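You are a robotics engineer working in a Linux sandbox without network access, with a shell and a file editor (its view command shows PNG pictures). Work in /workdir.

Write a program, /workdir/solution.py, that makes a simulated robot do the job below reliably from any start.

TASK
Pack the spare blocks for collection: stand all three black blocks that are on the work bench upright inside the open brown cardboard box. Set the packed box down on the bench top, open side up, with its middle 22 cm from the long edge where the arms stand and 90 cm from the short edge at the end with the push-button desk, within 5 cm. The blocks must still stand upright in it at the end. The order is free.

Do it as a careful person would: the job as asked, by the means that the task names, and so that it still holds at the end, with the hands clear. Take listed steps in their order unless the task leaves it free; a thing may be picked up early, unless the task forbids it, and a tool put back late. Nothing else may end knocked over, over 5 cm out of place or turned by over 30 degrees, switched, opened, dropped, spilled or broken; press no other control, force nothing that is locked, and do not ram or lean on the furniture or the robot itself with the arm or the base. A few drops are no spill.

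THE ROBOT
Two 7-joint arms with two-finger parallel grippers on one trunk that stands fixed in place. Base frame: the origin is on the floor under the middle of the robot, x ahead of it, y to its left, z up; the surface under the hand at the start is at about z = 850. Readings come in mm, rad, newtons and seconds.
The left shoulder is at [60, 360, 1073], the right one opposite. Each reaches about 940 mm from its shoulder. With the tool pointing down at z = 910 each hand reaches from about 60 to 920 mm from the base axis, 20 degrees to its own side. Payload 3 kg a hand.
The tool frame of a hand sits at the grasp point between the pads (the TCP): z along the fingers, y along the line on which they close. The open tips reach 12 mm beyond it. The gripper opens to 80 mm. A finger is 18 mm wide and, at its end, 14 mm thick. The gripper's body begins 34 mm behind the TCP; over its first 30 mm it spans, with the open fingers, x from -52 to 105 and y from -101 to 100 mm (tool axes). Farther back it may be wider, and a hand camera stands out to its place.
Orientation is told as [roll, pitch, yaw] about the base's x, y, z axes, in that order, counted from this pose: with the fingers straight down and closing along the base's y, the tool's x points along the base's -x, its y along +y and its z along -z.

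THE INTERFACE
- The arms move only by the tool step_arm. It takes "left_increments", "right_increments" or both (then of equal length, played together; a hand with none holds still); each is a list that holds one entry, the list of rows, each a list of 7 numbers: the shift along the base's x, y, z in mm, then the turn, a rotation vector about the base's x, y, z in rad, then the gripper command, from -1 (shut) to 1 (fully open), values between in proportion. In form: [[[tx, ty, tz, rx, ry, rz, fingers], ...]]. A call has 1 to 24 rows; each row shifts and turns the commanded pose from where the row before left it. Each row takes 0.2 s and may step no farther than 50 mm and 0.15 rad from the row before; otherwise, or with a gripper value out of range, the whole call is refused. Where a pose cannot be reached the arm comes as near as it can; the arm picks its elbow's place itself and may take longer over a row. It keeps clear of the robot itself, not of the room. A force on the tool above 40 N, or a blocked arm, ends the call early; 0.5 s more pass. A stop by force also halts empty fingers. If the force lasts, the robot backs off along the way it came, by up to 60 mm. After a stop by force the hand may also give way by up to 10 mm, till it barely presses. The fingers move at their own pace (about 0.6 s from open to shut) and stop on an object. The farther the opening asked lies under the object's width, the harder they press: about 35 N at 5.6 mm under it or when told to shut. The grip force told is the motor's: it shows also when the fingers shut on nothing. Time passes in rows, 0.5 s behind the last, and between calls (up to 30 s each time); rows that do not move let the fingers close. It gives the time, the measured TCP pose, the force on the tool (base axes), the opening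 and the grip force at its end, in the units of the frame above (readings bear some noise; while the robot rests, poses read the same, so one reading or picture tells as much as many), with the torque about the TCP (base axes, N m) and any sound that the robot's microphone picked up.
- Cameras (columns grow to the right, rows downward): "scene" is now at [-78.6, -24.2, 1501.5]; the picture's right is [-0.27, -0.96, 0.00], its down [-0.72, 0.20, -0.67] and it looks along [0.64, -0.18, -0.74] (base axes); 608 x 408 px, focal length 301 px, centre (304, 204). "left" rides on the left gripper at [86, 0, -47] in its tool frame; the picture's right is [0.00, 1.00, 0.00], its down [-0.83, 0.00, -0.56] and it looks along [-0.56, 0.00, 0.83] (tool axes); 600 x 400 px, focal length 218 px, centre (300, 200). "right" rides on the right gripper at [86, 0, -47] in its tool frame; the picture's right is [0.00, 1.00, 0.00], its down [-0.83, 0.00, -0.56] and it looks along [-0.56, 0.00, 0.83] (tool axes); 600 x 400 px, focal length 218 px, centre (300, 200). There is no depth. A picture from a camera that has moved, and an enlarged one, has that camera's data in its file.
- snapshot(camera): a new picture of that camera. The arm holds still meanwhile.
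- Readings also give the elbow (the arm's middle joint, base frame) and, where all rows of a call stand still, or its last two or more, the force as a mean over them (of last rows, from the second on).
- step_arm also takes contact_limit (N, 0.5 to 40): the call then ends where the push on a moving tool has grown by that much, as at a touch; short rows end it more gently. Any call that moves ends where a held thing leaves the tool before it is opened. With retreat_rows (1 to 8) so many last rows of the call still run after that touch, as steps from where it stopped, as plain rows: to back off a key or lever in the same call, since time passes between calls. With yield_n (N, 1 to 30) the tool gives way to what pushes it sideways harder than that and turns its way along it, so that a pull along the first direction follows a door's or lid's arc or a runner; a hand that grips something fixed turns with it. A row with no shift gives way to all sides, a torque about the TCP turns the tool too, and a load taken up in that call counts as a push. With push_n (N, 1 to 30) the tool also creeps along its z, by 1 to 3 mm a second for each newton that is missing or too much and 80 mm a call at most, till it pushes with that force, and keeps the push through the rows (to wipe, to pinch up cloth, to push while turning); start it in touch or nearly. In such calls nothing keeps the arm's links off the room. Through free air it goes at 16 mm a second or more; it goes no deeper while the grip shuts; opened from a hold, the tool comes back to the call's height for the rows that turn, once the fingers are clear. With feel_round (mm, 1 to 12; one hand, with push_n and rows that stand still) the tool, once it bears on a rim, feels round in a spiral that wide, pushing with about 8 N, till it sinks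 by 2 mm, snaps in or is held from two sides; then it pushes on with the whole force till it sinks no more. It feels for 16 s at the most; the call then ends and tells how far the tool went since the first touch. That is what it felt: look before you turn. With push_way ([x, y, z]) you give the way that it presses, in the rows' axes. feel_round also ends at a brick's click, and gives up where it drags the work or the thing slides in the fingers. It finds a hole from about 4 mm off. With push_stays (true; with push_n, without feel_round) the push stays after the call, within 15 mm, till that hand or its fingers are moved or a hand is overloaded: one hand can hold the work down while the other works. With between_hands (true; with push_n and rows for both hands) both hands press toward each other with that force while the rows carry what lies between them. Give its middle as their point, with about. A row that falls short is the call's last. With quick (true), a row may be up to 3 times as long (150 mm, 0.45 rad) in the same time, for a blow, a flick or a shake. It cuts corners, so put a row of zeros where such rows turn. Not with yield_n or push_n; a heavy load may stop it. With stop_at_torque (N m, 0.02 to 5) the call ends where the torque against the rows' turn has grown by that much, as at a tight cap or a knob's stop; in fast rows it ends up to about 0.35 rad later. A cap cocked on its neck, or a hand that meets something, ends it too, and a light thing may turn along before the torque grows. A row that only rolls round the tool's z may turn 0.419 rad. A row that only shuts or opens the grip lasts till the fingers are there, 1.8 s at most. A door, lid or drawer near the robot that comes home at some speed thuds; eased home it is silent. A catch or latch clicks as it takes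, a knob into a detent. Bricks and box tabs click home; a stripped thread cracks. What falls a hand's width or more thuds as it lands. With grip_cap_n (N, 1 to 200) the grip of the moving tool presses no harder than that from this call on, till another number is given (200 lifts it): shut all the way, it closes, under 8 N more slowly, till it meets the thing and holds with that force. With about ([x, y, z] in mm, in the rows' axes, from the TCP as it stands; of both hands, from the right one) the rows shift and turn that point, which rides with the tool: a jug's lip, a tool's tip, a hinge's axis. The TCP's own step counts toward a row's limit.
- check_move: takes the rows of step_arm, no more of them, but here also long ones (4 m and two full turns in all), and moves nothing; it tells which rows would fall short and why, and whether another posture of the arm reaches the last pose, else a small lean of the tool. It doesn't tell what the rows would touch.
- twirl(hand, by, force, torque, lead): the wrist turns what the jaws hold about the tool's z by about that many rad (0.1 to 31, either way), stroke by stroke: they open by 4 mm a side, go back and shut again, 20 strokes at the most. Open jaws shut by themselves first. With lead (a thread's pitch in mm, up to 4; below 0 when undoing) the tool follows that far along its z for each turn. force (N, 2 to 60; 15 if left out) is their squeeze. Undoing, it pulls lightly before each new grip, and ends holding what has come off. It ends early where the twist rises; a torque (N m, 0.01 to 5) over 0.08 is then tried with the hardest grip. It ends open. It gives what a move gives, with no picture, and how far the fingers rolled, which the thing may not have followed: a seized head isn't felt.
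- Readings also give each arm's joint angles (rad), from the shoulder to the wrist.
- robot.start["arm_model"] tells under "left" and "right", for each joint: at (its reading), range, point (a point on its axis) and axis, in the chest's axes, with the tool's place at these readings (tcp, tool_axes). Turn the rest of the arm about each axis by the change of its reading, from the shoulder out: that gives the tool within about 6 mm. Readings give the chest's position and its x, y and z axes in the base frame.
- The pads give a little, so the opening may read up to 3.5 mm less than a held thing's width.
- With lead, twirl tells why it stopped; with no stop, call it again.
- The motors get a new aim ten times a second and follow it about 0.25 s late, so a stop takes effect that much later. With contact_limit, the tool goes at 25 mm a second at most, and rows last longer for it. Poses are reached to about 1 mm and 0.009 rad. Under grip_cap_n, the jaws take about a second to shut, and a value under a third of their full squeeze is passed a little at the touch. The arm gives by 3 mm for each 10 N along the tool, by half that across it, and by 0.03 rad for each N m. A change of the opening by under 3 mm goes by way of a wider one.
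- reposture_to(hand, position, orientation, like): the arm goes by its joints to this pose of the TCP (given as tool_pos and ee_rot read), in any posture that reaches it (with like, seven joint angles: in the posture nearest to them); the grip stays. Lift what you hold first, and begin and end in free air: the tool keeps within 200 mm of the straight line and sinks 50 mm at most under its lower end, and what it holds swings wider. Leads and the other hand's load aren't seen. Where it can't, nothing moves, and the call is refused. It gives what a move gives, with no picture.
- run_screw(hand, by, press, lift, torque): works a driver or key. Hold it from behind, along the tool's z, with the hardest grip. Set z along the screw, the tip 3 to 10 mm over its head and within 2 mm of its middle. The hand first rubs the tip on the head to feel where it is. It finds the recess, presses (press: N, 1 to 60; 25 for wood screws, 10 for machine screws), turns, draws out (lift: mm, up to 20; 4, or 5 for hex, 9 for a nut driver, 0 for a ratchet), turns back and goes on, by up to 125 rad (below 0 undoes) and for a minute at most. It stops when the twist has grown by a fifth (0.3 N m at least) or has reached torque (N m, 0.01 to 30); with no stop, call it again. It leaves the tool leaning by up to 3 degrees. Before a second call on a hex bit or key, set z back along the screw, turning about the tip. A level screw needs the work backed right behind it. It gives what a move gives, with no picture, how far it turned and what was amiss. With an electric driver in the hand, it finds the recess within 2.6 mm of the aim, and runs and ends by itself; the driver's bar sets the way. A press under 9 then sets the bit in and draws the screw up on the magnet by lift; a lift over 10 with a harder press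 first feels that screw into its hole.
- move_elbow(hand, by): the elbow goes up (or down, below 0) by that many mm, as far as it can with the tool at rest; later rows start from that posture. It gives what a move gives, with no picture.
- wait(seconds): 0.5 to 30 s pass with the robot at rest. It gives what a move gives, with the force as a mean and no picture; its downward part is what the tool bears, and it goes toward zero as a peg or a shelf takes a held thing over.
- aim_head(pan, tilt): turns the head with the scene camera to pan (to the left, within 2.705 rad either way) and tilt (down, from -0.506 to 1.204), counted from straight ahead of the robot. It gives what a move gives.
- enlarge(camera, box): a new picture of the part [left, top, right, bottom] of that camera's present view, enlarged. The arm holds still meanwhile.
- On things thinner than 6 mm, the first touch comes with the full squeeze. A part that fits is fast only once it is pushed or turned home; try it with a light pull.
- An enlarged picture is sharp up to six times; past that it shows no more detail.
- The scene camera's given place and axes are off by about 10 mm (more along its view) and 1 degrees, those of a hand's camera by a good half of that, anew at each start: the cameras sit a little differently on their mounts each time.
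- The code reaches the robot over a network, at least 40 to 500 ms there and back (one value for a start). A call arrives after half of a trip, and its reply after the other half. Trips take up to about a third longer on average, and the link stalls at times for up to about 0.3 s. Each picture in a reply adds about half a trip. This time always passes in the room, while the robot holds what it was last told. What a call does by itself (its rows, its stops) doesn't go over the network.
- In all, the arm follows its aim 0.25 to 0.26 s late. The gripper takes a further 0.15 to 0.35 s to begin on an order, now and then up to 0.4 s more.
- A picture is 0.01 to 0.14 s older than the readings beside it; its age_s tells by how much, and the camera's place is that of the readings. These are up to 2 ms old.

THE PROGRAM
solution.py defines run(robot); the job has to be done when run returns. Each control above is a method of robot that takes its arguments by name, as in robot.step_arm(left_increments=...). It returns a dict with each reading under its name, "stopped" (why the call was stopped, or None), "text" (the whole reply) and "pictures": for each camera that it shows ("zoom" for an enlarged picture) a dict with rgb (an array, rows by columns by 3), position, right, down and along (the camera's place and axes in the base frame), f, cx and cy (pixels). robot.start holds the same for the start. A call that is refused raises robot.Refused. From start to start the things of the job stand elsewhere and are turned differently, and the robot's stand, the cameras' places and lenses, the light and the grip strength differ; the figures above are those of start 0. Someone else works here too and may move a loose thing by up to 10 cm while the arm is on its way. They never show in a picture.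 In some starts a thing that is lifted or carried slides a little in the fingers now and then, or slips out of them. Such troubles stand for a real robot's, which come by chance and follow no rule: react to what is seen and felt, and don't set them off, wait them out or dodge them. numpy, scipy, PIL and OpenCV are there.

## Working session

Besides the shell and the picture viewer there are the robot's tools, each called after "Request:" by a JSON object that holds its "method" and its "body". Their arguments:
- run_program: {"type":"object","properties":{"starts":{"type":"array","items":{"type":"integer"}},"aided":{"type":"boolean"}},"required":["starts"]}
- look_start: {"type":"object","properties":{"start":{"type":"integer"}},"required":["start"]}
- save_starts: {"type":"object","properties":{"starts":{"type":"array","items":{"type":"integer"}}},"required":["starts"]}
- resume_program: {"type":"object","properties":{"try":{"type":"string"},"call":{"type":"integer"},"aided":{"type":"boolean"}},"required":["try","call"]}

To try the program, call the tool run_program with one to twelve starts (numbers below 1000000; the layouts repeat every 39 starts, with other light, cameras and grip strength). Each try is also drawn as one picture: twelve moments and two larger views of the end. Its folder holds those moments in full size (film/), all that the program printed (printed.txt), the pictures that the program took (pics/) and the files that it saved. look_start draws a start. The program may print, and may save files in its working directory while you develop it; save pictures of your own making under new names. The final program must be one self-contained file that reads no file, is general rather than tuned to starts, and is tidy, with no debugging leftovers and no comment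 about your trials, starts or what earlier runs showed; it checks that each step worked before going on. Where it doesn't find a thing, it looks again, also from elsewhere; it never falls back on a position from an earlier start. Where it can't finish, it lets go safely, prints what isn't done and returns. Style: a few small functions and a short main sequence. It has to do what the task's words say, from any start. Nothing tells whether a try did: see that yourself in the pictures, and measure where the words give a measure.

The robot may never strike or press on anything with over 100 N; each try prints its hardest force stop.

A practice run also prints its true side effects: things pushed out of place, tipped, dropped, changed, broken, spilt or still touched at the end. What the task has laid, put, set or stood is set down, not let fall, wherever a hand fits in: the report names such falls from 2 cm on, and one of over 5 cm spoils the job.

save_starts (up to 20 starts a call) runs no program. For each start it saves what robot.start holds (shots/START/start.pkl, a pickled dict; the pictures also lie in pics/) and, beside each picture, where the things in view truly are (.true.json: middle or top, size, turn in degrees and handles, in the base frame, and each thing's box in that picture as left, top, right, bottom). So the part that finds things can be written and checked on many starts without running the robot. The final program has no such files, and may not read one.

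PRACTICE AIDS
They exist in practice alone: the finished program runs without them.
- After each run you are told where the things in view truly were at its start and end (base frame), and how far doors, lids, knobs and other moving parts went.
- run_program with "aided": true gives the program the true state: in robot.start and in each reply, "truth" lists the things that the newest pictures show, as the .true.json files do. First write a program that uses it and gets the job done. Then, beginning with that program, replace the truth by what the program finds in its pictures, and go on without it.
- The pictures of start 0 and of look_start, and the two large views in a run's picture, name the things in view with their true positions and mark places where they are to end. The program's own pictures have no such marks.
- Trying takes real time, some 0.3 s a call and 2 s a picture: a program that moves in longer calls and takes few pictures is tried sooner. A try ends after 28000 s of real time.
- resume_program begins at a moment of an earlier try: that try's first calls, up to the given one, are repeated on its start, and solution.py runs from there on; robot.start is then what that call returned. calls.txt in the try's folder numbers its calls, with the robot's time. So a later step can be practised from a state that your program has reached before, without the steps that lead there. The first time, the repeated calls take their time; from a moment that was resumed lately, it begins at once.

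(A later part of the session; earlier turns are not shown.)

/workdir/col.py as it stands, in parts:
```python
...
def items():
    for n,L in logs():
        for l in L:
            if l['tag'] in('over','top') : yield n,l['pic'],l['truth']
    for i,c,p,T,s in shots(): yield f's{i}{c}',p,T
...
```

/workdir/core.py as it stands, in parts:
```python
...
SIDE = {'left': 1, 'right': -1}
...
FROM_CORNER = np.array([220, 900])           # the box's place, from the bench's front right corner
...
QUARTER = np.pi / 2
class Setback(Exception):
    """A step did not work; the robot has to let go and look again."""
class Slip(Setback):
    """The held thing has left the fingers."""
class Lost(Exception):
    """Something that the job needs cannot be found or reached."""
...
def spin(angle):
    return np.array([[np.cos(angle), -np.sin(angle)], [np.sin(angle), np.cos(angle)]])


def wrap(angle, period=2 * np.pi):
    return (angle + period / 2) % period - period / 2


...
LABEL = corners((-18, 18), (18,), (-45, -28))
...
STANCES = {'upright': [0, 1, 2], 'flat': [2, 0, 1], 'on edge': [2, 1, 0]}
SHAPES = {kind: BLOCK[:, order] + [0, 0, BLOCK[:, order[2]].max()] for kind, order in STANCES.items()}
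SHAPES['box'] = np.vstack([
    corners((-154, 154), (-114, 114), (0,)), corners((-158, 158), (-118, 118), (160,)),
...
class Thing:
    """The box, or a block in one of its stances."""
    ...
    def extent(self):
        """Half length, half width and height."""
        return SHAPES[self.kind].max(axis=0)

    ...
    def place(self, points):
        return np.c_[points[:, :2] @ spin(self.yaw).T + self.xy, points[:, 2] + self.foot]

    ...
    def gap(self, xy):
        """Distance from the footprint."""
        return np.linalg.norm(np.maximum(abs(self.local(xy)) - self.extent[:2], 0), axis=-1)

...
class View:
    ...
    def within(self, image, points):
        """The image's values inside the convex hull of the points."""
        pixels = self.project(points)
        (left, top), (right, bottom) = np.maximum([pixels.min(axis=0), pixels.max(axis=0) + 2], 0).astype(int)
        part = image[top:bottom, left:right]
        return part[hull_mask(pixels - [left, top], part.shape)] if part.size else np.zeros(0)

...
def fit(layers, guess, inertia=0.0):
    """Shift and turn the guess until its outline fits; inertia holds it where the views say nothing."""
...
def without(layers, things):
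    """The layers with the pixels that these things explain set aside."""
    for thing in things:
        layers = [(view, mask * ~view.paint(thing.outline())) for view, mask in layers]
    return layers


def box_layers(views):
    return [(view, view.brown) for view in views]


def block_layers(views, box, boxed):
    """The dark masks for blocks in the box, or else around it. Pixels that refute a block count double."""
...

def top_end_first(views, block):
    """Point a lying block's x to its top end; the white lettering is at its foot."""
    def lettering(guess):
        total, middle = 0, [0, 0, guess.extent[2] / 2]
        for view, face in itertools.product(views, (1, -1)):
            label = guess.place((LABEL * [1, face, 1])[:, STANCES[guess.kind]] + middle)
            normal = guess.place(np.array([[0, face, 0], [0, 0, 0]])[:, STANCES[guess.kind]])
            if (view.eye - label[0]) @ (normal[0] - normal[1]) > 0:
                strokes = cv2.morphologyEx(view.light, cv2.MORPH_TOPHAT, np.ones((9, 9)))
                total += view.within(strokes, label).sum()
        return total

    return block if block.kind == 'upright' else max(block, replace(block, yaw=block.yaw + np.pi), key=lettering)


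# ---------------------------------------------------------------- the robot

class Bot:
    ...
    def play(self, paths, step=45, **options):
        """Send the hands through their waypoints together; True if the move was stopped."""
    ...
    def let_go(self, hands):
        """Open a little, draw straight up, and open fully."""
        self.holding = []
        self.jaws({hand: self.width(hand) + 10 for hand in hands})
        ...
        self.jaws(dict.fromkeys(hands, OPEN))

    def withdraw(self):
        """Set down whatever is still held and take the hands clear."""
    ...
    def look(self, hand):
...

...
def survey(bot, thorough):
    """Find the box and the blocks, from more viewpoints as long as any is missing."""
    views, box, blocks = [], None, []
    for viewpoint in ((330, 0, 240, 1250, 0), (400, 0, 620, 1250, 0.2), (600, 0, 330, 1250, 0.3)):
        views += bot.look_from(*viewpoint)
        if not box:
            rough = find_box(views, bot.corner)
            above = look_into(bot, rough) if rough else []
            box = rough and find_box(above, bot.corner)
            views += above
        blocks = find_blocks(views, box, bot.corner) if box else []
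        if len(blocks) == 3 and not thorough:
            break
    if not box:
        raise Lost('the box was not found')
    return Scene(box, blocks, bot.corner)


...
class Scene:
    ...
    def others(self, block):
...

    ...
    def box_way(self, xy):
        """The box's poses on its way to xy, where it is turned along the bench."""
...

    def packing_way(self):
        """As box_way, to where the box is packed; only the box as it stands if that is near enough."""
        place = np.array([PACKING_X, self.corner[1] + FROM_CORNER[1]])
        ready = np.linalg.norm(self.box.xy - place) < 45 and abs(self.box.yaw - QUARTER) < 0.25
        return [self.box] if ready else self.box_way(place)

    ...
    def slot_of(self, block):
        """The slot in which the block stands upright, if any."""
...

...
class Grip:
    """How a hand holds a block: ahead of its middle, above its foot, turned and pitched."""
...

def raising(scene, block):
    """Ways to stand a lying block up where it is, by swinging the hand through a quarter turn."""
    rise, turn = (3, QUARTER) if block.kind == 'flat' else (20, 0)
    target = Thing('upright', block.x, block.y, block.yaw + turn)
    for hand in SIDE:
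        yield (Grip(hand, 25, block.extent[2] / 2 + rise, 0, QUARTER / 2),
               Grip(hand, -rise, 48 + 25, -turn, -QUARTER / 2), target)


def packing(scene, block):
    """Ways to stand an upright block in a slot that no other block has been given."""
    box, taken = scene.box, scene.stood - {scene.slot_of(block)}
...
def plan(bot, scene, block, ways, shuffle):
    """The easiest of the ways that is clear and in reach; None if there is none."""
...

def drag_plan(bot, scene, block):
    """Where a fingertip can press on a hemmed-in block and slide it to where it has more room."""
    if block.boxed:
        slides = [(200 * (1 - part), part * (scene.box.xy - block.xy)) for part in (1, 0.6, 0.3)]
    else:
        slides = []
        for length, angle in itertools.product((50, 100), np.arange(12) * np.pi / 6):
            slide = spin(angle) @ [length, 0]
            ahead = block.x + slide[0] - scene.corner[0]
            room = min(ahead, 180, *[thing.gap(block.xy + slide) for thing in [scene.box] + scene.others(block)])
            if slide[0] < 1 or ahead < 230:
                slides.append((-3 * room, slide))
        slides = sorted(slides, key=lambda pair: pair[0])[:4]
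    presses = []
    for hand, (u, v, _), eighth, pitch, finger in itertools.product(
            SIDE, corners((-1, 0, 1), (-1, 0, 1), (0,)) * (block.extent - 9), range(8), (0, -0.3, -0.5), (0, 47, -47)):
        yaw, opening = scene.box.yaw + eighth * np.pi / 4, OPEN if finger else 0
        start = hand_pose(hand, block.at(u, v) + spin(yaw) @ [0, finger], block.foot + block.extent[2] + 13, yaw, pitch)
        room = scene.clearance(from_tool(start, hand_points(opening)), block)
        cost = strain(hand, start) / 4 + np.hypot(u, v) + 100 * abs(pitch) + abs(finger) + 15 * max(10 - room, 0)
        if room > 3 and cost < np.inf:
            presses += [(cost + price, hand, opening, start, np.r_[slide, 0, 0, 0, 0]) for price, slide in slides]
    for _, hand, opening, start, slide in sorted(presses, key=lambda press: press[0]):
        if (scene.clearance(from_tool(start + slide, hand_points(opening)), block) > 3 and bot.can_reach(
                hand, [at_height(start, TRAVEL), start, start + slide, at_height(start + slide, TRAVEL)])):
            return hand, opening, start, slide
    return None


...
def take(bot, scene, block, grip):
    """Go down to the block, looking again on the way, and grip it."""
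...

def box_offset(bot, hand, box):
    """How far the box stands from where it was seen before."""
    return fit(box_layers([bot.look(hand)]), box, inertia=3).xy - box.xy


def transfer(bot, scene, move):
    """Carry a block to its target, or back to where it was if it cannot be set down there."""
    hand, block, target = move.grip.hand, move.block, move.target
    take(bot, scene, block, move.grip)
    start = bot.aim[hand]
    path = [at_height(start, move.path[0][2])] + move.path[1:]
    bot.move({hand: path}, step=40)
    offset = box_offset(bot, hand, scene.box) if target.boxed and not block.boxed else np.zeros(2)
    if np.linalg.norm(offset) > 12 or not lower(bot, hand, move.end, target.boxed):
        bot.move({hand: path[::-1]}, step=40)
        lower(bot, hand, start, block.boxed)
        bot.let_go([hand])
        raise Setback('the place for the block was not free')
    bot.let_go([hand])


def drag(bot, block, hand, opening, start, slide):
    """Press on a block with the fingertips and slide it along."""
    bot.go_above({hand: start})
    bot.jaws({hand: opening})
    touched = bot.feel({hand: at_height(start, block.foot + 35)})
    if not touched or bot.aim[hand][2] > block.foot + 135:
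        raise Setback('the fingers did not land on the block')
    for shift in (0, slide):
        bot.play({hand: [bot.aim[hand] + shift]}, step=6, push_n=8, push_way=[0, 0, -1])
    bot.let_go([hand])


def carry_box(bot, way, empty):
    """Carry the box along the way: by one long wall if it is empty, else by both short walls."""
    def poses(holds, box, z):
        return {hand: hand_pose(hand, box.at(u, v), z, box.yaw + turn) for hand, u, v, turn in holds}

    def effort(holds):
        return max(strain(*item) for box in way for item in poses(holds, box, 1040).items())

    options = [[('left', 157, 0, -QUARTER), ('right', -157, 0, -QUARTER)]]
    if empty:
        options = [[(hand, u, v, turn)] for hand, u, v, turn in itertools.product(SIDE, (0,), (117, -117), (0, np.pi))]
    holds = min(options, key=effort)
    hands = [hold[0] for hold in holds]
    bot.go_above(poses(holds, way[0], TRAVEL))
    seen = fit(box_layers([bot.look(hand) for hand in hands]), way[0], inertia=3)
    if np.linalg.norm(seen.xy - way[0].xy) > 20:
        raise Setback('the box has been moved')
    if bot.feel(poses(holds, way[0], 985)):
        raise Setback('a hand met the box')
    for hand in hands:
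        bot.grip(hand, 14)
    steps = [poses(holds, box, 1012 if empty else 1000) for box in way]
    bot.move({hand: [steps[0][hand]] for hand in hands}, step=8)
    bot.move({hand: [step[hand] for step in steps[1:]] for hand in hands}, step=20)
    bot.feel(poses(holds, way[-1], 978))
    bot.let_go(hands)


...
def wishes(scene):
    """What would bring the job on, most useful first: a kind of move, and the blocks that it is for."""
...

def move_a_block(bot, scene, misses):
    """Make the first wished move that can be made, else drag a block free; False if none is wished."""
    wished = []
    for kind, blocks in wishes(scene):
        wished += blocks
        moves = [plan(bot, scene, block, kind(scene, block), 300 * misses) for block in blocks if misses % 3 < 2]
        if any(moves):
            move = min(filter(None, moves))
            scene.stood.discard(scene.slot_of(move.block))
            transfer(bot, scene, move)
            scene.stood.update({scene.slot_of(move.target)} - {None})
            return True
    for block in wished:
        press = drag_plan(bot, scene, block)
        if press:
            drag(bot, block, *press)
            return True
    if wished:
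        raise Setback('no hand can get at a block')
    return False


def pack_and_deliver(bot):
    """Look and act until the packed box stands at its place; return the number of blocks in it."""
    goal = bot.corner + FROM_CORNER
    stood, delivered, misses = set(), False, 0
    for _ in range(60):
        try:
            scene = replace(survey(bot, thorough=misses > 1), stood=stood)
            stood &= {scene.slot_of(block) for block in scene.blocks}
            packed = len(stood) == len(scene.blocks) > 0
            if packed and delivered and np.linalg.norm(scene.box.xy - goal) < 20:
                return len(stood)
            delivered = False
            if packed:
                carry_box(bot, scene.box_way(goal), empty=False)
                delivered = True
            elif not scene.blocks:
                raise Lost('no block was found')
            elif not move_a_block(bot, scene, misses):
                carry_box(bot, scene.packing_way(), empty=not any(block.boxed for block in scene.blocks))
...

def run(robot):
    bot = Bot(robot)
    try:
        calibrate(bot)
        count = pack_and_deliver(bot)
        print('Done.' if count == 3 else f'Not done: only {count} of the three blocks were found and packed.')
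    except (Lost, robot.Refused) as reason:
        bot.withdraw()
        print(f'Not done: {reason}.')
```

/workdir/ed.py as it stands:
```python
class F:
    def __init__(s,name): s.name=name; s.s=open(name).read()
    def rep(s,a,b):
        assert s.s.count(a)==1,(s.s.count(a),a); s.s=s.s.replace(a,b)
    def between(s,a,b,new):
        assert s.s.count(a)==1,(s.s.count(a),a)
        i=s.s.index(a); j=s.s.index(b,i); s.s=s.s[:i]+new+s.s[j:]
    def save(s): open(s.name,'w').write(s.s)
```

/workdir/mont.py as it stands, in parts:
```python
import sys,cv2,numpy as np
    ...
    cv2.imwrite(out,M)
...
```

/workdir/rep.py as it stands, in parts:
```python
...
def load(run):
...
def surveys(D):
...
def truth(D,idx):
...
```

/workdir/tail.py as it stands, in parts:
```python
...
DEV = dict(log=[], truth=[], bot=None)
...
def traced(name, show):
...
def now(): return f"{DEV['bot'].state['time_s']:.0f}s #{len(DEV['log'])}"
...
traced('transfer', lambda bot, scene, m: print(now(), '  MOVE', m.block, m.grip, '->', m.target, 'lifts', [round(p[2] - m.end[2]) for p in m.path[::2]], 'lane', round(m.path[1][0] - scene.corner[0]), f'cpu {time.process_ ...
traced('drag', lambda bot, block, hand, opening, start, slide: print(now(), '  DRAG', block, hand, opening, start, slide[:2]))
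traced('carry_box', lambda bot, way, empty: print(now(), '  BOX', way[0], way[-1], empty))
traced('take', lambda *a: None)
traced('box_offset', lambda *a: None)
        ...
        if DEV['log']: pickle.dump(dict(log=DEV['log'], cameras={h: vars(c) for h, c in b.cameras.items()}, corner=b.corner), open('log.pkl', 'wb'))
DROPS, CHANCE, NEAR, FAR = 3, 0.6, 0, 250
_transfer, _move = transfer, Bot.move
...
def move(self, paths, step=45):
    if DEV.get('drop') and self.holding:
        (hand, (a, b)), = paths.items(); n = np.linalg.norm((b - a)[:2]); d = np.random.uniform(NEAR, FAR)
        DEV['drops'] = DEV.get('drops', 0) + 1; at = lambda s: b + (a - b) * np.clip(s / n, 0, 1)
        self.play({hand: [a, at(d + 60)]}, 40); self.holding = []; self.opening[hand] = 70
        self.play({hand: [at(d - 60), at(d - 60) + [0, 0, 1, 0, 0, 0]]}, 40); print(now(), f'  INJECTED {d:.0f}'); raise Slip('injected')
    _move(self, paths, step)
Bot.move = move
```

```bash
cd /workdir && cat > t.py <<'E'
from ed import F
f=F('core.py')
f.rep("SHAPES['box'] = np.vstack([","SHAPES['upside down'] = SHAPES['upright']\nSHAPES['box'] = np.vstack([")
f.between("def top_end_first(views, block):","# ---------------------------------------------------------------- the robot",'''def lettering(views, block, end):
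    """How clearly white lettering shows near the block's foot (end 1) or near its top (end -1)."""
    clearest, order = 0, STANCES[block.kind]
    for view, face in itertools.product(views, (1, -1)):
        label = block.place((LABEL * [1, face, end])[:, order] + [0, 0, block.extent[2] / 2])
        normal = np.diff(block.place(np.array([[0, 0, 0], [0, face, 0]])[:, order]), axis=0)[0]
        sight = view.eye - label.mean(axis=0)
        if sight @ normal > 0.25 * np.linalg.norm(sight):
            strokes = cv2.morphologyEx(view.light, cv2.MORPH_TOPHAT, np.ones((9, 9))) * (view.dark >= 0)
            pixels = view.within(strokes, label)
            clearest = max(clearest, pixels.sum() / max(len(pixels), 30))
    return clearest


def top_end_first(views, block):
    """Tell a block's ends apart by the lettering at its foot. A lying block's x points to its top."""
    foot, top = lettering(views, block, 1), lettering(views, block, -1)
    if block.kind != 'upright':
        return replace(block, yaw=block.yaw + np.pi * (top > foot))
    return replace(block, kind='upside down', yaw=wrap(block.yaw, np.pi)) if top > foot + 0.11 else block


''')
f.rep("        if len(blocks) == 3 and not thorough:\n","        if len(blocks) == 3 and not thorough and all(block.kind != 'on edge' for block in blocks):\n")
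f.between("def raising(scene, block):","def packing",'''def raising(scene, block):
    """Ways to turn a block's top end upward where it is, by swinging the hand through a quarter turn."""
    ahead, up, kind, turn = {'flat': (25, 3, 'upright', QUARTER), 'on edge': (25, 20, 'upright', 0),
                             'upside down': (20, 25, 'on edge', 0)}[block.kind]
    target = Thing(kind, block.x, block.y, block.yaw + turn)
    for hand in SIDE:
        yield (Grip(hand, ahead, block.extent[2] / 2 + up, 0, QUARTER / 2),
               Grip(hand, -up, target.extent[2] / 2 + ahead, -turn, -QUARTER / 2), target)


''')
f.between("def drag_plan(bot, scene, block):","    presses = []",'''def slides(scene, block):
    """Shifts that would give a hemmed-in block more room, with their prices."""
    if block.boxed:
        return [(200 * (1 - part), part * (scene.box.xy - block.xy)) for part in (1, 0.6, 0.3)]
    things, options = [scene.box] + scene.others(block), []
    for length, angle in itertools.product((50, 100), np.arange(12) * np.pi / 6):
        slide = spin(angle) @ [length, 0]
        ahead = block.x + slide[0] - scene.corner[0]
        gaps = np.min([thing.gap(np.linspace(block.xy, block.xy + slide, 4)) for thing in things], axis=0)
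        if gaps.min() > min(gaps[0] - 5, 60):
            options.append((4 * max(ahead - 220, 0) - 3 * min(ahead, 180, gaps[-1]), slide))
    return sorted(options, key=lambda option: option[0])[:6]


def drag_plan(bot, scene, block, shuffle):
    """Where a fingertip can press on a block, and how it slides the block along; None if it cannot."""
    options = [(price + shuffle * np.random.rand(), slide) for price, slide in slides(scene, block)]
''')
f.rep("for price, slide in slides]","for price, slide in options]")
f.rep("""        if room > 3 and cost < np.inf:
""","""        cost += shuffle * np.random.rand()
        if room > 3 and cost < np.inf:
""")
f.between("def box_offset(","def transfer",'''def box_offset(bot, box, hands, loads=()):
    """How far the box stands from where it was seen before."""
    layers = without(box_layers([bot.look(hand) for hand in hands]), loads)
    return np.linalg.norm(fit(layers, box, inertia=3).xy - box.xy)


''')
f.rep("""    offset = box_offset(bot, hand, scene.box) if target.boxed and not block.boxed else np.zeros(2)
    if np.linalg.norm(offset) > 12 or not lower""","""    load = replace(target, foot=path[-1][2] - move.end[2] + target.foot)
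    box_moved = target.boxed and not block.boxed and box_offset(bot, scene.box, [hand], [load]) > 18
    if box_moved or not lower""")
f.rep("""    seen = fit(box_layers([bot.look(hand) for hand in hands]), way[0], inertia=3)
    if np.linalg.norm(seen.xy - way[0].xy) > 20:
""","""    if box_offset(bot, way[0], hands) > 18:
""")
f.rep("""    for shift in (0, slide):
        bot.play({hand: [bot.aim[hand] + shift]}, step=6, push_n=8, push_way=[0, 0, -1])
""","""    press = {'step': 6, 'push_n': 8, 'push_way': [0, 0, -1]}
    bot.play({hand: [bot.aim[hand]]}, **press)
    bot.play({hand: [bot.aim[hand] + slide]}, contact_limit=16, **press)
""")
f.between("def move_a_block(","def run(robot)",'''def move_a_block(bot, scene, misses):
    """Make the first wished move that can be made, else drag a block free; False if none is wished."""
    wished = []
    for kind, blocks in wishes(scene):
        wished += blocks
        moves = [plan(bot, scene, block, kind(scene, block), 300 * misses) for block in blocks if misses % 4 < 3]
        if any(moves):
            move = min(filter(None, moves))
            scene.stood.discard(scene.slot_of(move.block))
            transfer(bot, scene, move)
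            scene.stood.update({scene.slot_of(move.target)} - {None})
            return True
    for block in wished:
        press = drag_plan(bot, scene, block, 80 * misses)
        if press:
            drag(bot, block, *press)
            raise Setback('a block had to be dragged free')
    if wished:
        raise Setback('no hand can get at a block')
    return False


def pack_and_deliver(bot):
    """Look and act until the packed box stands at its place; return the number of blocks in it."""
    goal = bot.corner + FROM_CORNER
    stood, delivered, misses = set(), False, 0
    for _ in range(80):
        try:
            scene = replace(survey(bot, thorough=misses > 1), stood=stood)
            stood &= {scene.slot_of(block) for block in scene.blocks}
            packed = len(stood) == len(scene.blocks) > 0
            if packed and delivered and np.linalg.norm(scene.box.xy - goal) < 20:
                return len(stood)
            delivered = False
            if packed:
                carry_box(bot, scene.box_way(goal), empty=False)
                delivered = True
            elif not scene.blocks:
                raise Lost('no block was found')
            elif not move_a_block(bot, scene, misses):
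                carry_box(bot, scene.packing_way(), empty=not any(block.boxed for block in scene.blocks))
            misses = 0
        except Setback as setback:
            print(f'Looking again: {setback}.')
            bot.withdraw()
            misses += not isinstance(setback, Slip)
            if misses > 14:
                break
    raise Lost('the blocks are not all packed, or the box is not at its place')


''')
f.save()
E
python t.py; cat > lab.py <<'E'
from rep import *
import sys
for run in sys.argv[1:]:
    D=load(run); out={'u':[],'ui':[],'l':[]}
    for g in surveys(D):
        V=[view(D,i) for i in g]; box,T=truth(D,g)
        for b in map(as_thing,T):
            if b is None or box is None or b.x>900: continue
            b=fit(block_layers(V,box,b.boxed),b,1)
            out['l' if b.kind!='upright' else 'ui' if b.boxed else 'u'].append(f"{100*lettering(V,b,1):.0f}/{100*lettering(V,b,-1):.0f}"+(b.kind[0] if b.kind!='upright' else ''))
    print(run); [print('  ',k,*v) for k,v in out.items()]
E
export OMP_NUM_THREADS=1; python lab.py 019_start12 019_start17 019_start22 > o1 & python lab.py 015_start3 015_start4 015_start25 014_start5 015_start1 015_start23 > o2; wait; cat o1 o2
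```

```text
019_start12
   u 7/2 19/0 20/1 7/1 19/2 21/1 11/0 17/2 19/1 12/0 17/2 13/0 12/0 20/3 0/0 19/3 0/0 6/3 0/0 17/1 0/0 0/0 15/0 0/0 16/1 0/0 16/1 0/0 15/0 0/0 16/1 0/0 0/0 21/1 0/0 22/2 13/2 23/1 0/0 23/4 0/0 21/3 12/2 22/4 0/0 25/4 0/0 25/6 15/5 22/5 0/0 22/3 0/0 22/4 15/4 21/5 0/0 18/3
   ui 5/0 5/0 5/0 5/0 6/0 5/0 7/0 6/0 6/0 6/0 10/1 5/0 6/0 8/1 6/0 6/0 9/0 4/0 5/0 9/1 5/0
   l 2/29f 2/25f 4/31f 0/42f 1/33f
019_start17
   u 4/3 15/5 15/1 10/0 14/0 20/1 18/1 13/0 19/1 14/0 20/1 12/0 19/1 20/1 18/1 0/0 0/0 12/1 17/0 16/0 16/0 15/0 17/0 16/0
   ui 40/1 2/3 4/1 3/0 2/0 2/0 3/0 7/4 4/0 11/4 5/0 10/3 4/0 12/6 3/0 13/5 3/0 13/5 4/1 11/4 4/0 11/8 3/0 3/1 8/8 3/0 2/1
   l 21/3f 26/3f 39/2f 39/3f 40/4f 41/2f 32/1f 35/1f 38/1f 39/1f
019_start22
   u 8/1 0/0 15/3 9/1 0/0 21/0 4/0 10/1 12/0 19/0 11/0 18/0 12/0 18/0 13/0 10/0 8/0 9/0 19/1 12/1
   ui 4/0 3/1 4/1 3/1 4/1 11/1 5/0 10/1 6/0 10/1 6/0 7/1 9/0 9/1 10/0 15/1 9/0 9/1 9/1 9/1 6/0 11/1 7/0 12/1 6/0 8/1 7/0 11/1 10/0 8/3 4/1 6/1 12/4 7/0 5/2
   l 34/2f 33/2f 36/2f 33/1f 34/1f 33/1f 34/1f 33/1f 34/1f 36/1f 36/1f 38/3f 37/0f
015_start3
   u 9/0 11/0 10/1 8/0 12/0 23/2 10/0 11/0 23/2 11/0 20/1 19/2 10/0 21/1 14/2 10/0 22/1 16/1 17/0
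   ui 6/0 4/1 9/0 5/1 7/0 5/1 8/0 4/1 7/0 4/1 9/0 4/1 8/0 5/1 8/0 4/1 9/0 5/1 8/0 5/1 7/0
   l 6/35f 4/29f 4/28f 4/29f 3/30f 10/29f 3/30f 4/31f
015_start4
   u 14/1 19/1 22/0 13/2 23/1 24/1 12/0 9/0 20/1 15/1 9/0 23/1 9/0 22/1 8/0 21/1 9/0 23/1 8/0 24/1 9/0 24/1 8/0 21/1 9/0 23/1 8/0 24/1 9/0 22/1 8/0 24/1 9/0 22/1
   ui
   l 0/25o 0/0o 0/0o 0/0o 0/0o 0/0o 0/0o 0/0o 0/0o 0/0o 0/0o 0/0o
015_start25
   u 15/8 18/0 2/0 9/0 17/0 2/0 9/0 20/2 1/0 7/0 19/2 1/0 7/0 23/2 18/2
   ui 7/0 6/0 2/1 5/0 2/6 4/1 5/11 2/6 4/1 5/10
   l
014_start5
   u 12/0 14/0 9/0 20/1 13/0 22/1 16/1 7/0 18/1 20/1 6/0 22/1 5/0
   ui 9/1 6/0 4/1 4/2 9/0 3/1 7/3 6/1 4/1
   l
015_start1
   u 4/1 5/0 15/1 5/0 4/0 5/0 11/0 15/0 9/0 16/0 9/0 15/0 10/0 15/0 10/0 10/0 14/0 9/0 12/0
   ui 4/1 1/1 5/0 10/3 1/0 2/0 4/7 4/1 6/0
   l 34/0f 41/0f 38/0f 26/0f 32/0f
015_start23
   u 4/3 14/0 0/0 4/3 22/1 0/0 9/0 25/1 0/0 9/0 23/1 15/1 10/0 26/2 16/1 21/2 14/1 25/2
   ui 1/1 1/1 1/1 4/0 0/3 4/1 5/3 5/0
   l
```

```bash
cd /workdir && cat > t.py <<'E'
from ed import F
f=F('core.py')
f.between("def move_a_block(","def run(robot)",'''def best_move(bot, scene, shuffle):
    """The easiest move of the most useful kind that can be made; None if there is none."""
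    for kind, blocks in wishes(scene):
        moves = [move for block in blocks if (move := plan(bot, scene, block, kind(scene, block), shuffle))]
        if moves:
            return min(moves)
    return None


def pack_and_deliver(bot):
    """Look and act until the packed box stands at its place; return the number of blocks in it."""
    goal = bot.corner + FROM_CORNER
    stood, delivered, misses, drags = set(), False, 0, 0
    for _ in range(80):
        try:
            scene = replace(survey(bot, thorough=misses > 1), stood=stood)
            stood &= {scene.slot_of(block) for block in scene.blocks}
            packed = len(stood) == len(scene.blocks)
            if packed and delivered and np.linalg.norm(scene.box.xy - goal) < 20:
                return len(stood)
            wanted, delivered = [block for _, blocks in wishes(scene) for block in blocks], False
            if packed or not wanted:
                carry_box(bot, scene, scene.box_way(goal) if packed else scene.packing_way())
                delivered = packed
            elif misses % 3 < 2 and (move := best_move(bot, scene, 300 * misses)):
                transfer(bot, scene, move)
                drags = 0
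            else:
                drags += 1
                drag(bot, scene, wanted, 60 * (drags - 1))
            misses = 0
        except Setback as setback:
            print(f'Looking again: {setback}.')
            bot.withdraw()
            misses += not isinstance(setback, Slip)
            if misses > 8:
                break
    raise Lost('the blocks are not all packed, or the box is not at its place')


''')
f.rep("""    if not box:
        raise Lost('the box was not found')
""","""    if not blocks:
        raise Setback('no block was found' if box else 'the box was not found')
""")
f.rep("""    take(bot, scene, block, move.grip)
""","""    take(bot, scene, block, move.grip)
    scene.stood.discard(scene.slot_of(block))
""")
f.rep("""        raise Setback('the place for the block was not free')
    bot.let_go([hand])
""","""        raise Setback('the place for the block was not free')
    bot.let_go([hand])
    scene.stood.update({scene.slot_of(target)} - {None})
""")
f.rep('''def drag(bot, block, hand, opening, start, slide):
    """Press on a block with the fingertips and slide it along."""
''','''def drag(bot, scene, blocks, shuffle):
    """Press on one of the blocks with the fingertips and slide it to where it has more room."""
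    for block in blocks:
        if way := drag_plan(bot, scene, block, shuffle):
            break
    else:
        raise Setback('no hand can get at a block')
    hand, opening, start, slide = way
''')
f.rep("def carry_box(bot, way, empty):","def carry_box(bot, scene, way):")
f.rep("""    options = [[('left', 157""","""    empty = not any(block.boxed for block in scene.blocks)
    options = [[('left', 157""")
f.save()
f=F('tail.py')
f.between("traced('drag'","traced('take'","""_drag_plan = drag_plan
def drag_plan(bot, scene, block, shuffle):
    r = _drag_plan(bot, scene, block, shuffle); print(now(), '  DRAG', block, r and (*r[:3], r[3][:2]), f'cpu {time.process_time() - DEV["cpu"]:.1f}'); return r
traced('carry_box', lambda bot, scene, way: print(now(), '  BOX', way[0], way[-1]))
""")
f.rep("    _move(self, paths, step)\n","""    if DEV.get('tag') == 'carry_box' and step == 20 and np.random.rand() < BOXDROP and DEV.get('bd', 0) < 2:
        DEV['bd'] = DEV.get('bd', 0) + 1; n = np.random.randint(1, 6); self.play({h: p[:n] for h, p in paths.items()}, 20)
        hand = np.random.choice(list(paths)); self.holding.remove(hand); self.opening[hand] = 50
        self.play({h: p[n:n + 2] for h, p in paths.items()}, 20); self.opening[hand] = 0; self.play({h: [self.aim[h] + [0, 0, 0.1, 0, 0, 0]] for h in paths})
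        print(now(), '  INJECTED box', hand, n); raise Slip('injected')
    _move(self, paths, step)
""")
f.rep("DROPS, CHANCE, NEAR, FAR = 3, 0.6, 0, 250","DROPS, CHANCE, NEAR, FAR, BOXDROP, FLIP = 2, 0.7, 70, 170, 0.6, True")
f.s+='''_top = top_end_first
def top_end_first(views, block):
    b = _top(views, block)
    return replace(b, yaw=b.yaw + np.pi) if FLIP and b.kind in ('flat', 'on edge') and not DEV.get('flipped') else b
_transfer2 = transfer
def transfer(bot, scene, m):
    _transfer2(bot, scene, m)
    if m.block.kind != m.target.kind: DEV['flipped'] = True
'''
f.save()
E
python t.py; cat core.py tail.py > solution.py; python -c "import solution"; OMP_NUM_THREADS=1 python simplan.py 5
```

```text
5: park[159,752]>[180,565][20]L180 0.9s park[194,983]>[ 150,1230][20]L150 0.7s BOX pack pack pack
```

Request:
{"method": "run_program", "body": {"starts": [18,6,7], "aided": true}}

```text
start 18: the program ran to its end; ended at 1106 s after 546 calls; force stops 0; side effects: none; picture: runs/020_start18/film.png
truly, at the start (base frame, mm): black block middle [435.0, 405.0, 898.0], turned -63.0 degrees; ship carton top [793.0, -40.0, 856.0], turned -142.0 degrees; black block middle [429.0, 129.0, 898.0], turned -147.0 degrees; black block middle [421.0, -129.0, 898.0], turned 108.0 degrees; open cardboard box middle [790.0, -39.0, 930.0], turned -142.0 degrees; work bench top [710.0, 150.0, 850.0], turned -90.0 degrees; plug gauge middle [626.0, 486.0, 856.0], turned -78.0 degrees; pivot bush middle [652.0, -392.0, 863.0], turned -90.0 degrees; parts scale tare button middle [644.0, 585.0, 869.0], slid to -0.0 (shut 0.0, open 2.0); pivot bush middle [678.0, -408.0, 863.0], turned -50.0 degrees; pivot bush middle [648.0, -422.0, 863.0], turned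 -70.0 degrees; parts bin middle [710.0, -420.0, 885.0], turned -90.0 degrees; pivot bush middle [677.0, -453.0, 864.0], turned -76.0 degrees; pivot bush middle [724.0, -440.0, 864.0], turned 34.0 degrees; parts scale middle [730.0, 640.0, 859.0], turned -90.0 degrees; line start button middle [725.0, -575.0, 943.0], slid to -0.0 (shut 0.0, open 4.0)
truly, at the end (base frame, mm): black block middle [561.0, -85.0, 904.0], turned 180.0 degrees; ship carton top [513.0, -49.0, 856.0], turned -90.0 degrees; black block middle [558.0, -15.0, 904.0], turned -1.0 degrees; black block middle [468.0, -53.0, 904.0], turned 179.0 degrees; open cardboard box middle [510.0, -51.0, 930.0], turned -90.0 degrees; work bench top [710.0, 150.0, 850.0], turned -90.0 degrees; plug gauge middle [623.0, 470.0, 856.0], turned -77.0 degrees
truly, parts that move: parts scale tare button slides from 0 (shut) to 2 (open) mm: -0 at the start, -0 to -0 on the way, -0 at the end; line start button slides from 0 (shut) to 4 (open) mm: -0 at the start, -0 to -0 on the way, -0 at the end; stop button slides from 0 (shut) to 4 (open) mm: -0 at the start, -0 to -0 on the way, -0 at the end; reset button slides from 0 (shut) to 4 (open) mm: -0 at the start, -0 to -0 on the way, -0 at the end; emergency stop button slides from 0 (shut) to 7 (open) mm: 0 at the start, 0 to 0 on the way, 0 at the end; top bench drawer slides from 0 (shut) to 420 (open) mm: 0 at the start, 0 to 0 on the way, 0 at the end; middle bench drawer slides from 0 (shut) to 420 (open) mm: 0 at the start, 0 to 0 on the way, 0 at the end; far belt button slides from 0 (shut) to 4 (open) mm: -0 at the start, -0 to -0 on the way, -0 at the end
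                                                                                                                                                                                                                                                                                                                                                                                                                                                                                                                                                                                                                                                                                                                                                                                                                                                                                                                                                                                                                                                                                                                                                                                                                                                                                                                                                                                                                                                                                                                                                                                                                                                                                                                                                                                                                                                                                                                                                                                                                                                                                                                                                                                                                                                                                                                                                                                                                                                                                                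                                                                                                  .

start 6: the program ran to its end; ended at 1275 s after 656 calls; force stops 0; side effects: none; picture: runs/020_start6/film.png
truly, at the start (base frame, mm): black block middle [398.0, 106.0, 898.0], turned -113.0 degrees; ship carton top [709.0, 24.0, 856.0], turned -55.0 degrees; black block middle [370.0, -54.0, 898.0], turned -97.0 degrees; black block middle [570.0, -261.0, 898.0], turned 163.0 degrees; open cardboard box middle [708.0, 21.0, 930.0], turned -55.0 degrees; plug gauge middle [626.0, 441.0, 856.0], turned -78.0 degrees; pivot bush middle [652.0, -392.0, 863.0], turned -90.0 degrees; pivot bush middle [648.0, -422.0, 863.0], turned -70.0 degrees; pivot bush middle [678.0, -408.0, 863.0], turned -50.0 degrees; parts bin middle [710.0, -420.0, 885.0], turned -90.0 degrees; pivot bush middle [677.0, -453.0, 864.0], turned -76.0 degrees; pivot bush middle [724.0, -440.0, 864.0], turned 34.0 degrees; parts scale tare button middle [644.0, 585.0, 869.0], slid to -0.0 (shut 0.0, open 2.0)
truly, at the end (base frame, mm): black block middle [624.0, 8.0, 904.0], turned -2.0 degrees; ship carton top [578.0, -24.0, 856.0], turned -92.0 degrees; black block middle [473.0, -441.0, 898.0], turned -152.0 degrees; black block middle [536.0, -23.0, 904.0], turned -2.0 degrees; open cardboard box middle [575.0, -26.0, 930.0], turned -92.0 degrees; work bench top [710.0, 150.0, 850.0], turned -90.0 degrees; pivot bush middle [648.0, -422.0, 863.0], turned -70.0 degrees; pivot bush middle [652.0, -392.0, 863.0], turned -90.0 degrees; pivot bush middle [677.0, -453.0, 864.0], turned -76.0 degrees; pivot bush middle [678.0, -408.0, 863.0], turned -50.0 degrees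; line start button middle [725.0, -575.0, 943.0], slid to -0.0 (shut 0.0, open 4.0); parts bin middle [710.0, -420.0, 885.0], turned -90.0 degrees; pivot bush middle [724.0, -440.0, 864.0], turned 34.0 degrees; pivot bush middle [722.0, -385.0, 864.0], turned -131.0 degrees; stop button middle [725.0, -670.0, 943.0], slid to -0.0 (shut 0.0, open 4.0); far belt button middle [815.0, -575.0, 943.0], slid to -0.0 (shut 0.0, open 4.0)
truly, parts that move: parts scale tare button slides from 0 (shut) to 2 (open) mm: -0 at the start, -0 to -0 on the way, -0 at the end; line start button slides from 0 (shut) to 4 (open) mm: -0 at the start, -0 to -0 on the way, -0 at the end; stop button slides from 0 (shut) to 4 (open) mm: -0 at the start, -0 to -0 on the way, -0 at the end; reset button slides from 0 (shut) to 4 (open) mm: -0 at the start, -0 to -0 on the way, -0 at the end; emergency stop button slides from 0 (shut) to 7 (open) mm: 0 at the start, 0 to 0 on the way, 0 at the end; far belt button slides from 0 (shut) to 4 (open) mm: -0 at the start, -0 to -0 on the way, -0 at the end; line direction switch turns from -40 (shut) to 40 (open) degrees: -40 at the start, -40 to -40 on the way, -40 at the end; top bench drawer slides from 0 (shut) to 420 (open) mm: 0 at the start, 0 to 0 on the way, 0 at the end
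                                                                                                                                                                                                                                                                                                                                                                                                                                                                                                                                                                                                                                                                                                                                                                                                                                                                                                                                                                                                                                                                                                                                                                                                                                                                                                                                                                                                                                                                                                                                                                                                                                                                                                                                                                                                                                                                                                                                                                                                                                                                                                                                                                                                                                                                                                                                                                                                                                                                                                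                                                                                                  .

start 7: the program ran to its end; ended at 800 s after 419 calls; force stops 0; side effects: none; picture: runs/020_start7/film.png
truly, at the start (base frame, mm): black block middle [376.0, 155.0, 898.0], turned 160.0 degrees; ship carton top [777.0, 35.0, 856.0], turned 106.0 degrees; black block middle [485.0, 45.0, 898.0], turned 167.0 degrees; black block middle [570.0, -235.0, 898.0], turned -9.0 degrees; open cardboard box middle [779.0, 38.0, 930.0], turned 106.0 degrees; pivot bush middle [652.0, -392.0, 863.0], turned -90.0 degrees; pivot bush middle [648.0, -422.0, 863.0], turned -70.0 degrees; pivot bush middle [678.0, -408.0, 863.0], turned -50.0 degrees; pivot bush middle [722.0, -384.0, 864.0], turned -131.0 degrees; parts bin middle [710.0, -420.0, 885.0], turned -90.0 degrees; pivot bush middle [677.0, -453.0, 864.0], turned -76.0 degrees; pivot bush middle [724.0, -439.0, 864.0], turned 34.0 degrees; plug gauge middle [626.0, 432.0, 856.0], turned -78.0 degrees; line start button middle [725.0, -575.0, 943.0], slid to -0.0 (shut 0.0, open 4.0); far belt button middle [815.0, -575.0, 943.0], slid to -0.0 (shut 0.0, open 4.0); cap screw middle [886.0, -419.0, 859.0], turned -158.0 degrees
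truly, at the end (base frame, mm): black block middle [473.0, -52.0, 904.0], turned 0.0 degrees; ship carton top [512.0, -51.0, 856.0], turned 90.0 degrees; black block middle [558.0, -16.0, 904.0], turned 180.0 degrees; black block middle [555.0, -86.0, 904.0], turned 0.0 degrees; open cardboard box middle [515.0, -49.0, 930.0], turned 90.0 degrees; work bench top [710.0, 150.0, 850.0], turned -90.0 degrees; plug gauge middle [626.0, 432.0, 856.0], turned -78.0 degrees
truly, parts that move: line start button slides from 0 (shut) to 4 (open) mm: -0 at the start, -0 to -0 on the way, -0 at the end; far belt button slides from 0 (shut) to 4 (open) mm: -0 at the start, -0 to -0 on the way, -0 at the end; parts scale tare button slides from 0 (shut) to 2 (open) mm: -0 at the start, -0 to -0 on the way, -0 at the end; stop button slides from 0 (shut) to 4 (open) mm: -0 at the start, -0 to -0 on the way, -0 at the end; reset button slides from 0 (shut) to 4 (open) mm: -0 at the start, -0 to -0 on the way, -0 at the end; emergency stop button slides from 0 (shut) to 7 (open) mm: 0 at the start, 0 to 0 on the way, 0 at the end; top bench drawer slides from 0 (shut) to 420 (open) mm: 0 at the start, 0 to 0 on the way, 0 at the end; line direction switch turns from -40 (shut) to 40 (open) degrees: -40 at the start, -40 to -40 on the way, -40 at the end
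                                                                                                                                                                                                                                                                                                                                                                                                                                                                                                                                                                                                                                                                                                                                                                                                                                                                                                                                                                                                                                                                                                                                                                                                                                                                                                                                                                                                                                                                                                                                                                                                                                                                                                                                                                                                                                                                                                                                                                                                                                                                                                                                                                                                                                                                                                                                                                                                                                                                                                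                                                                                                  .
```

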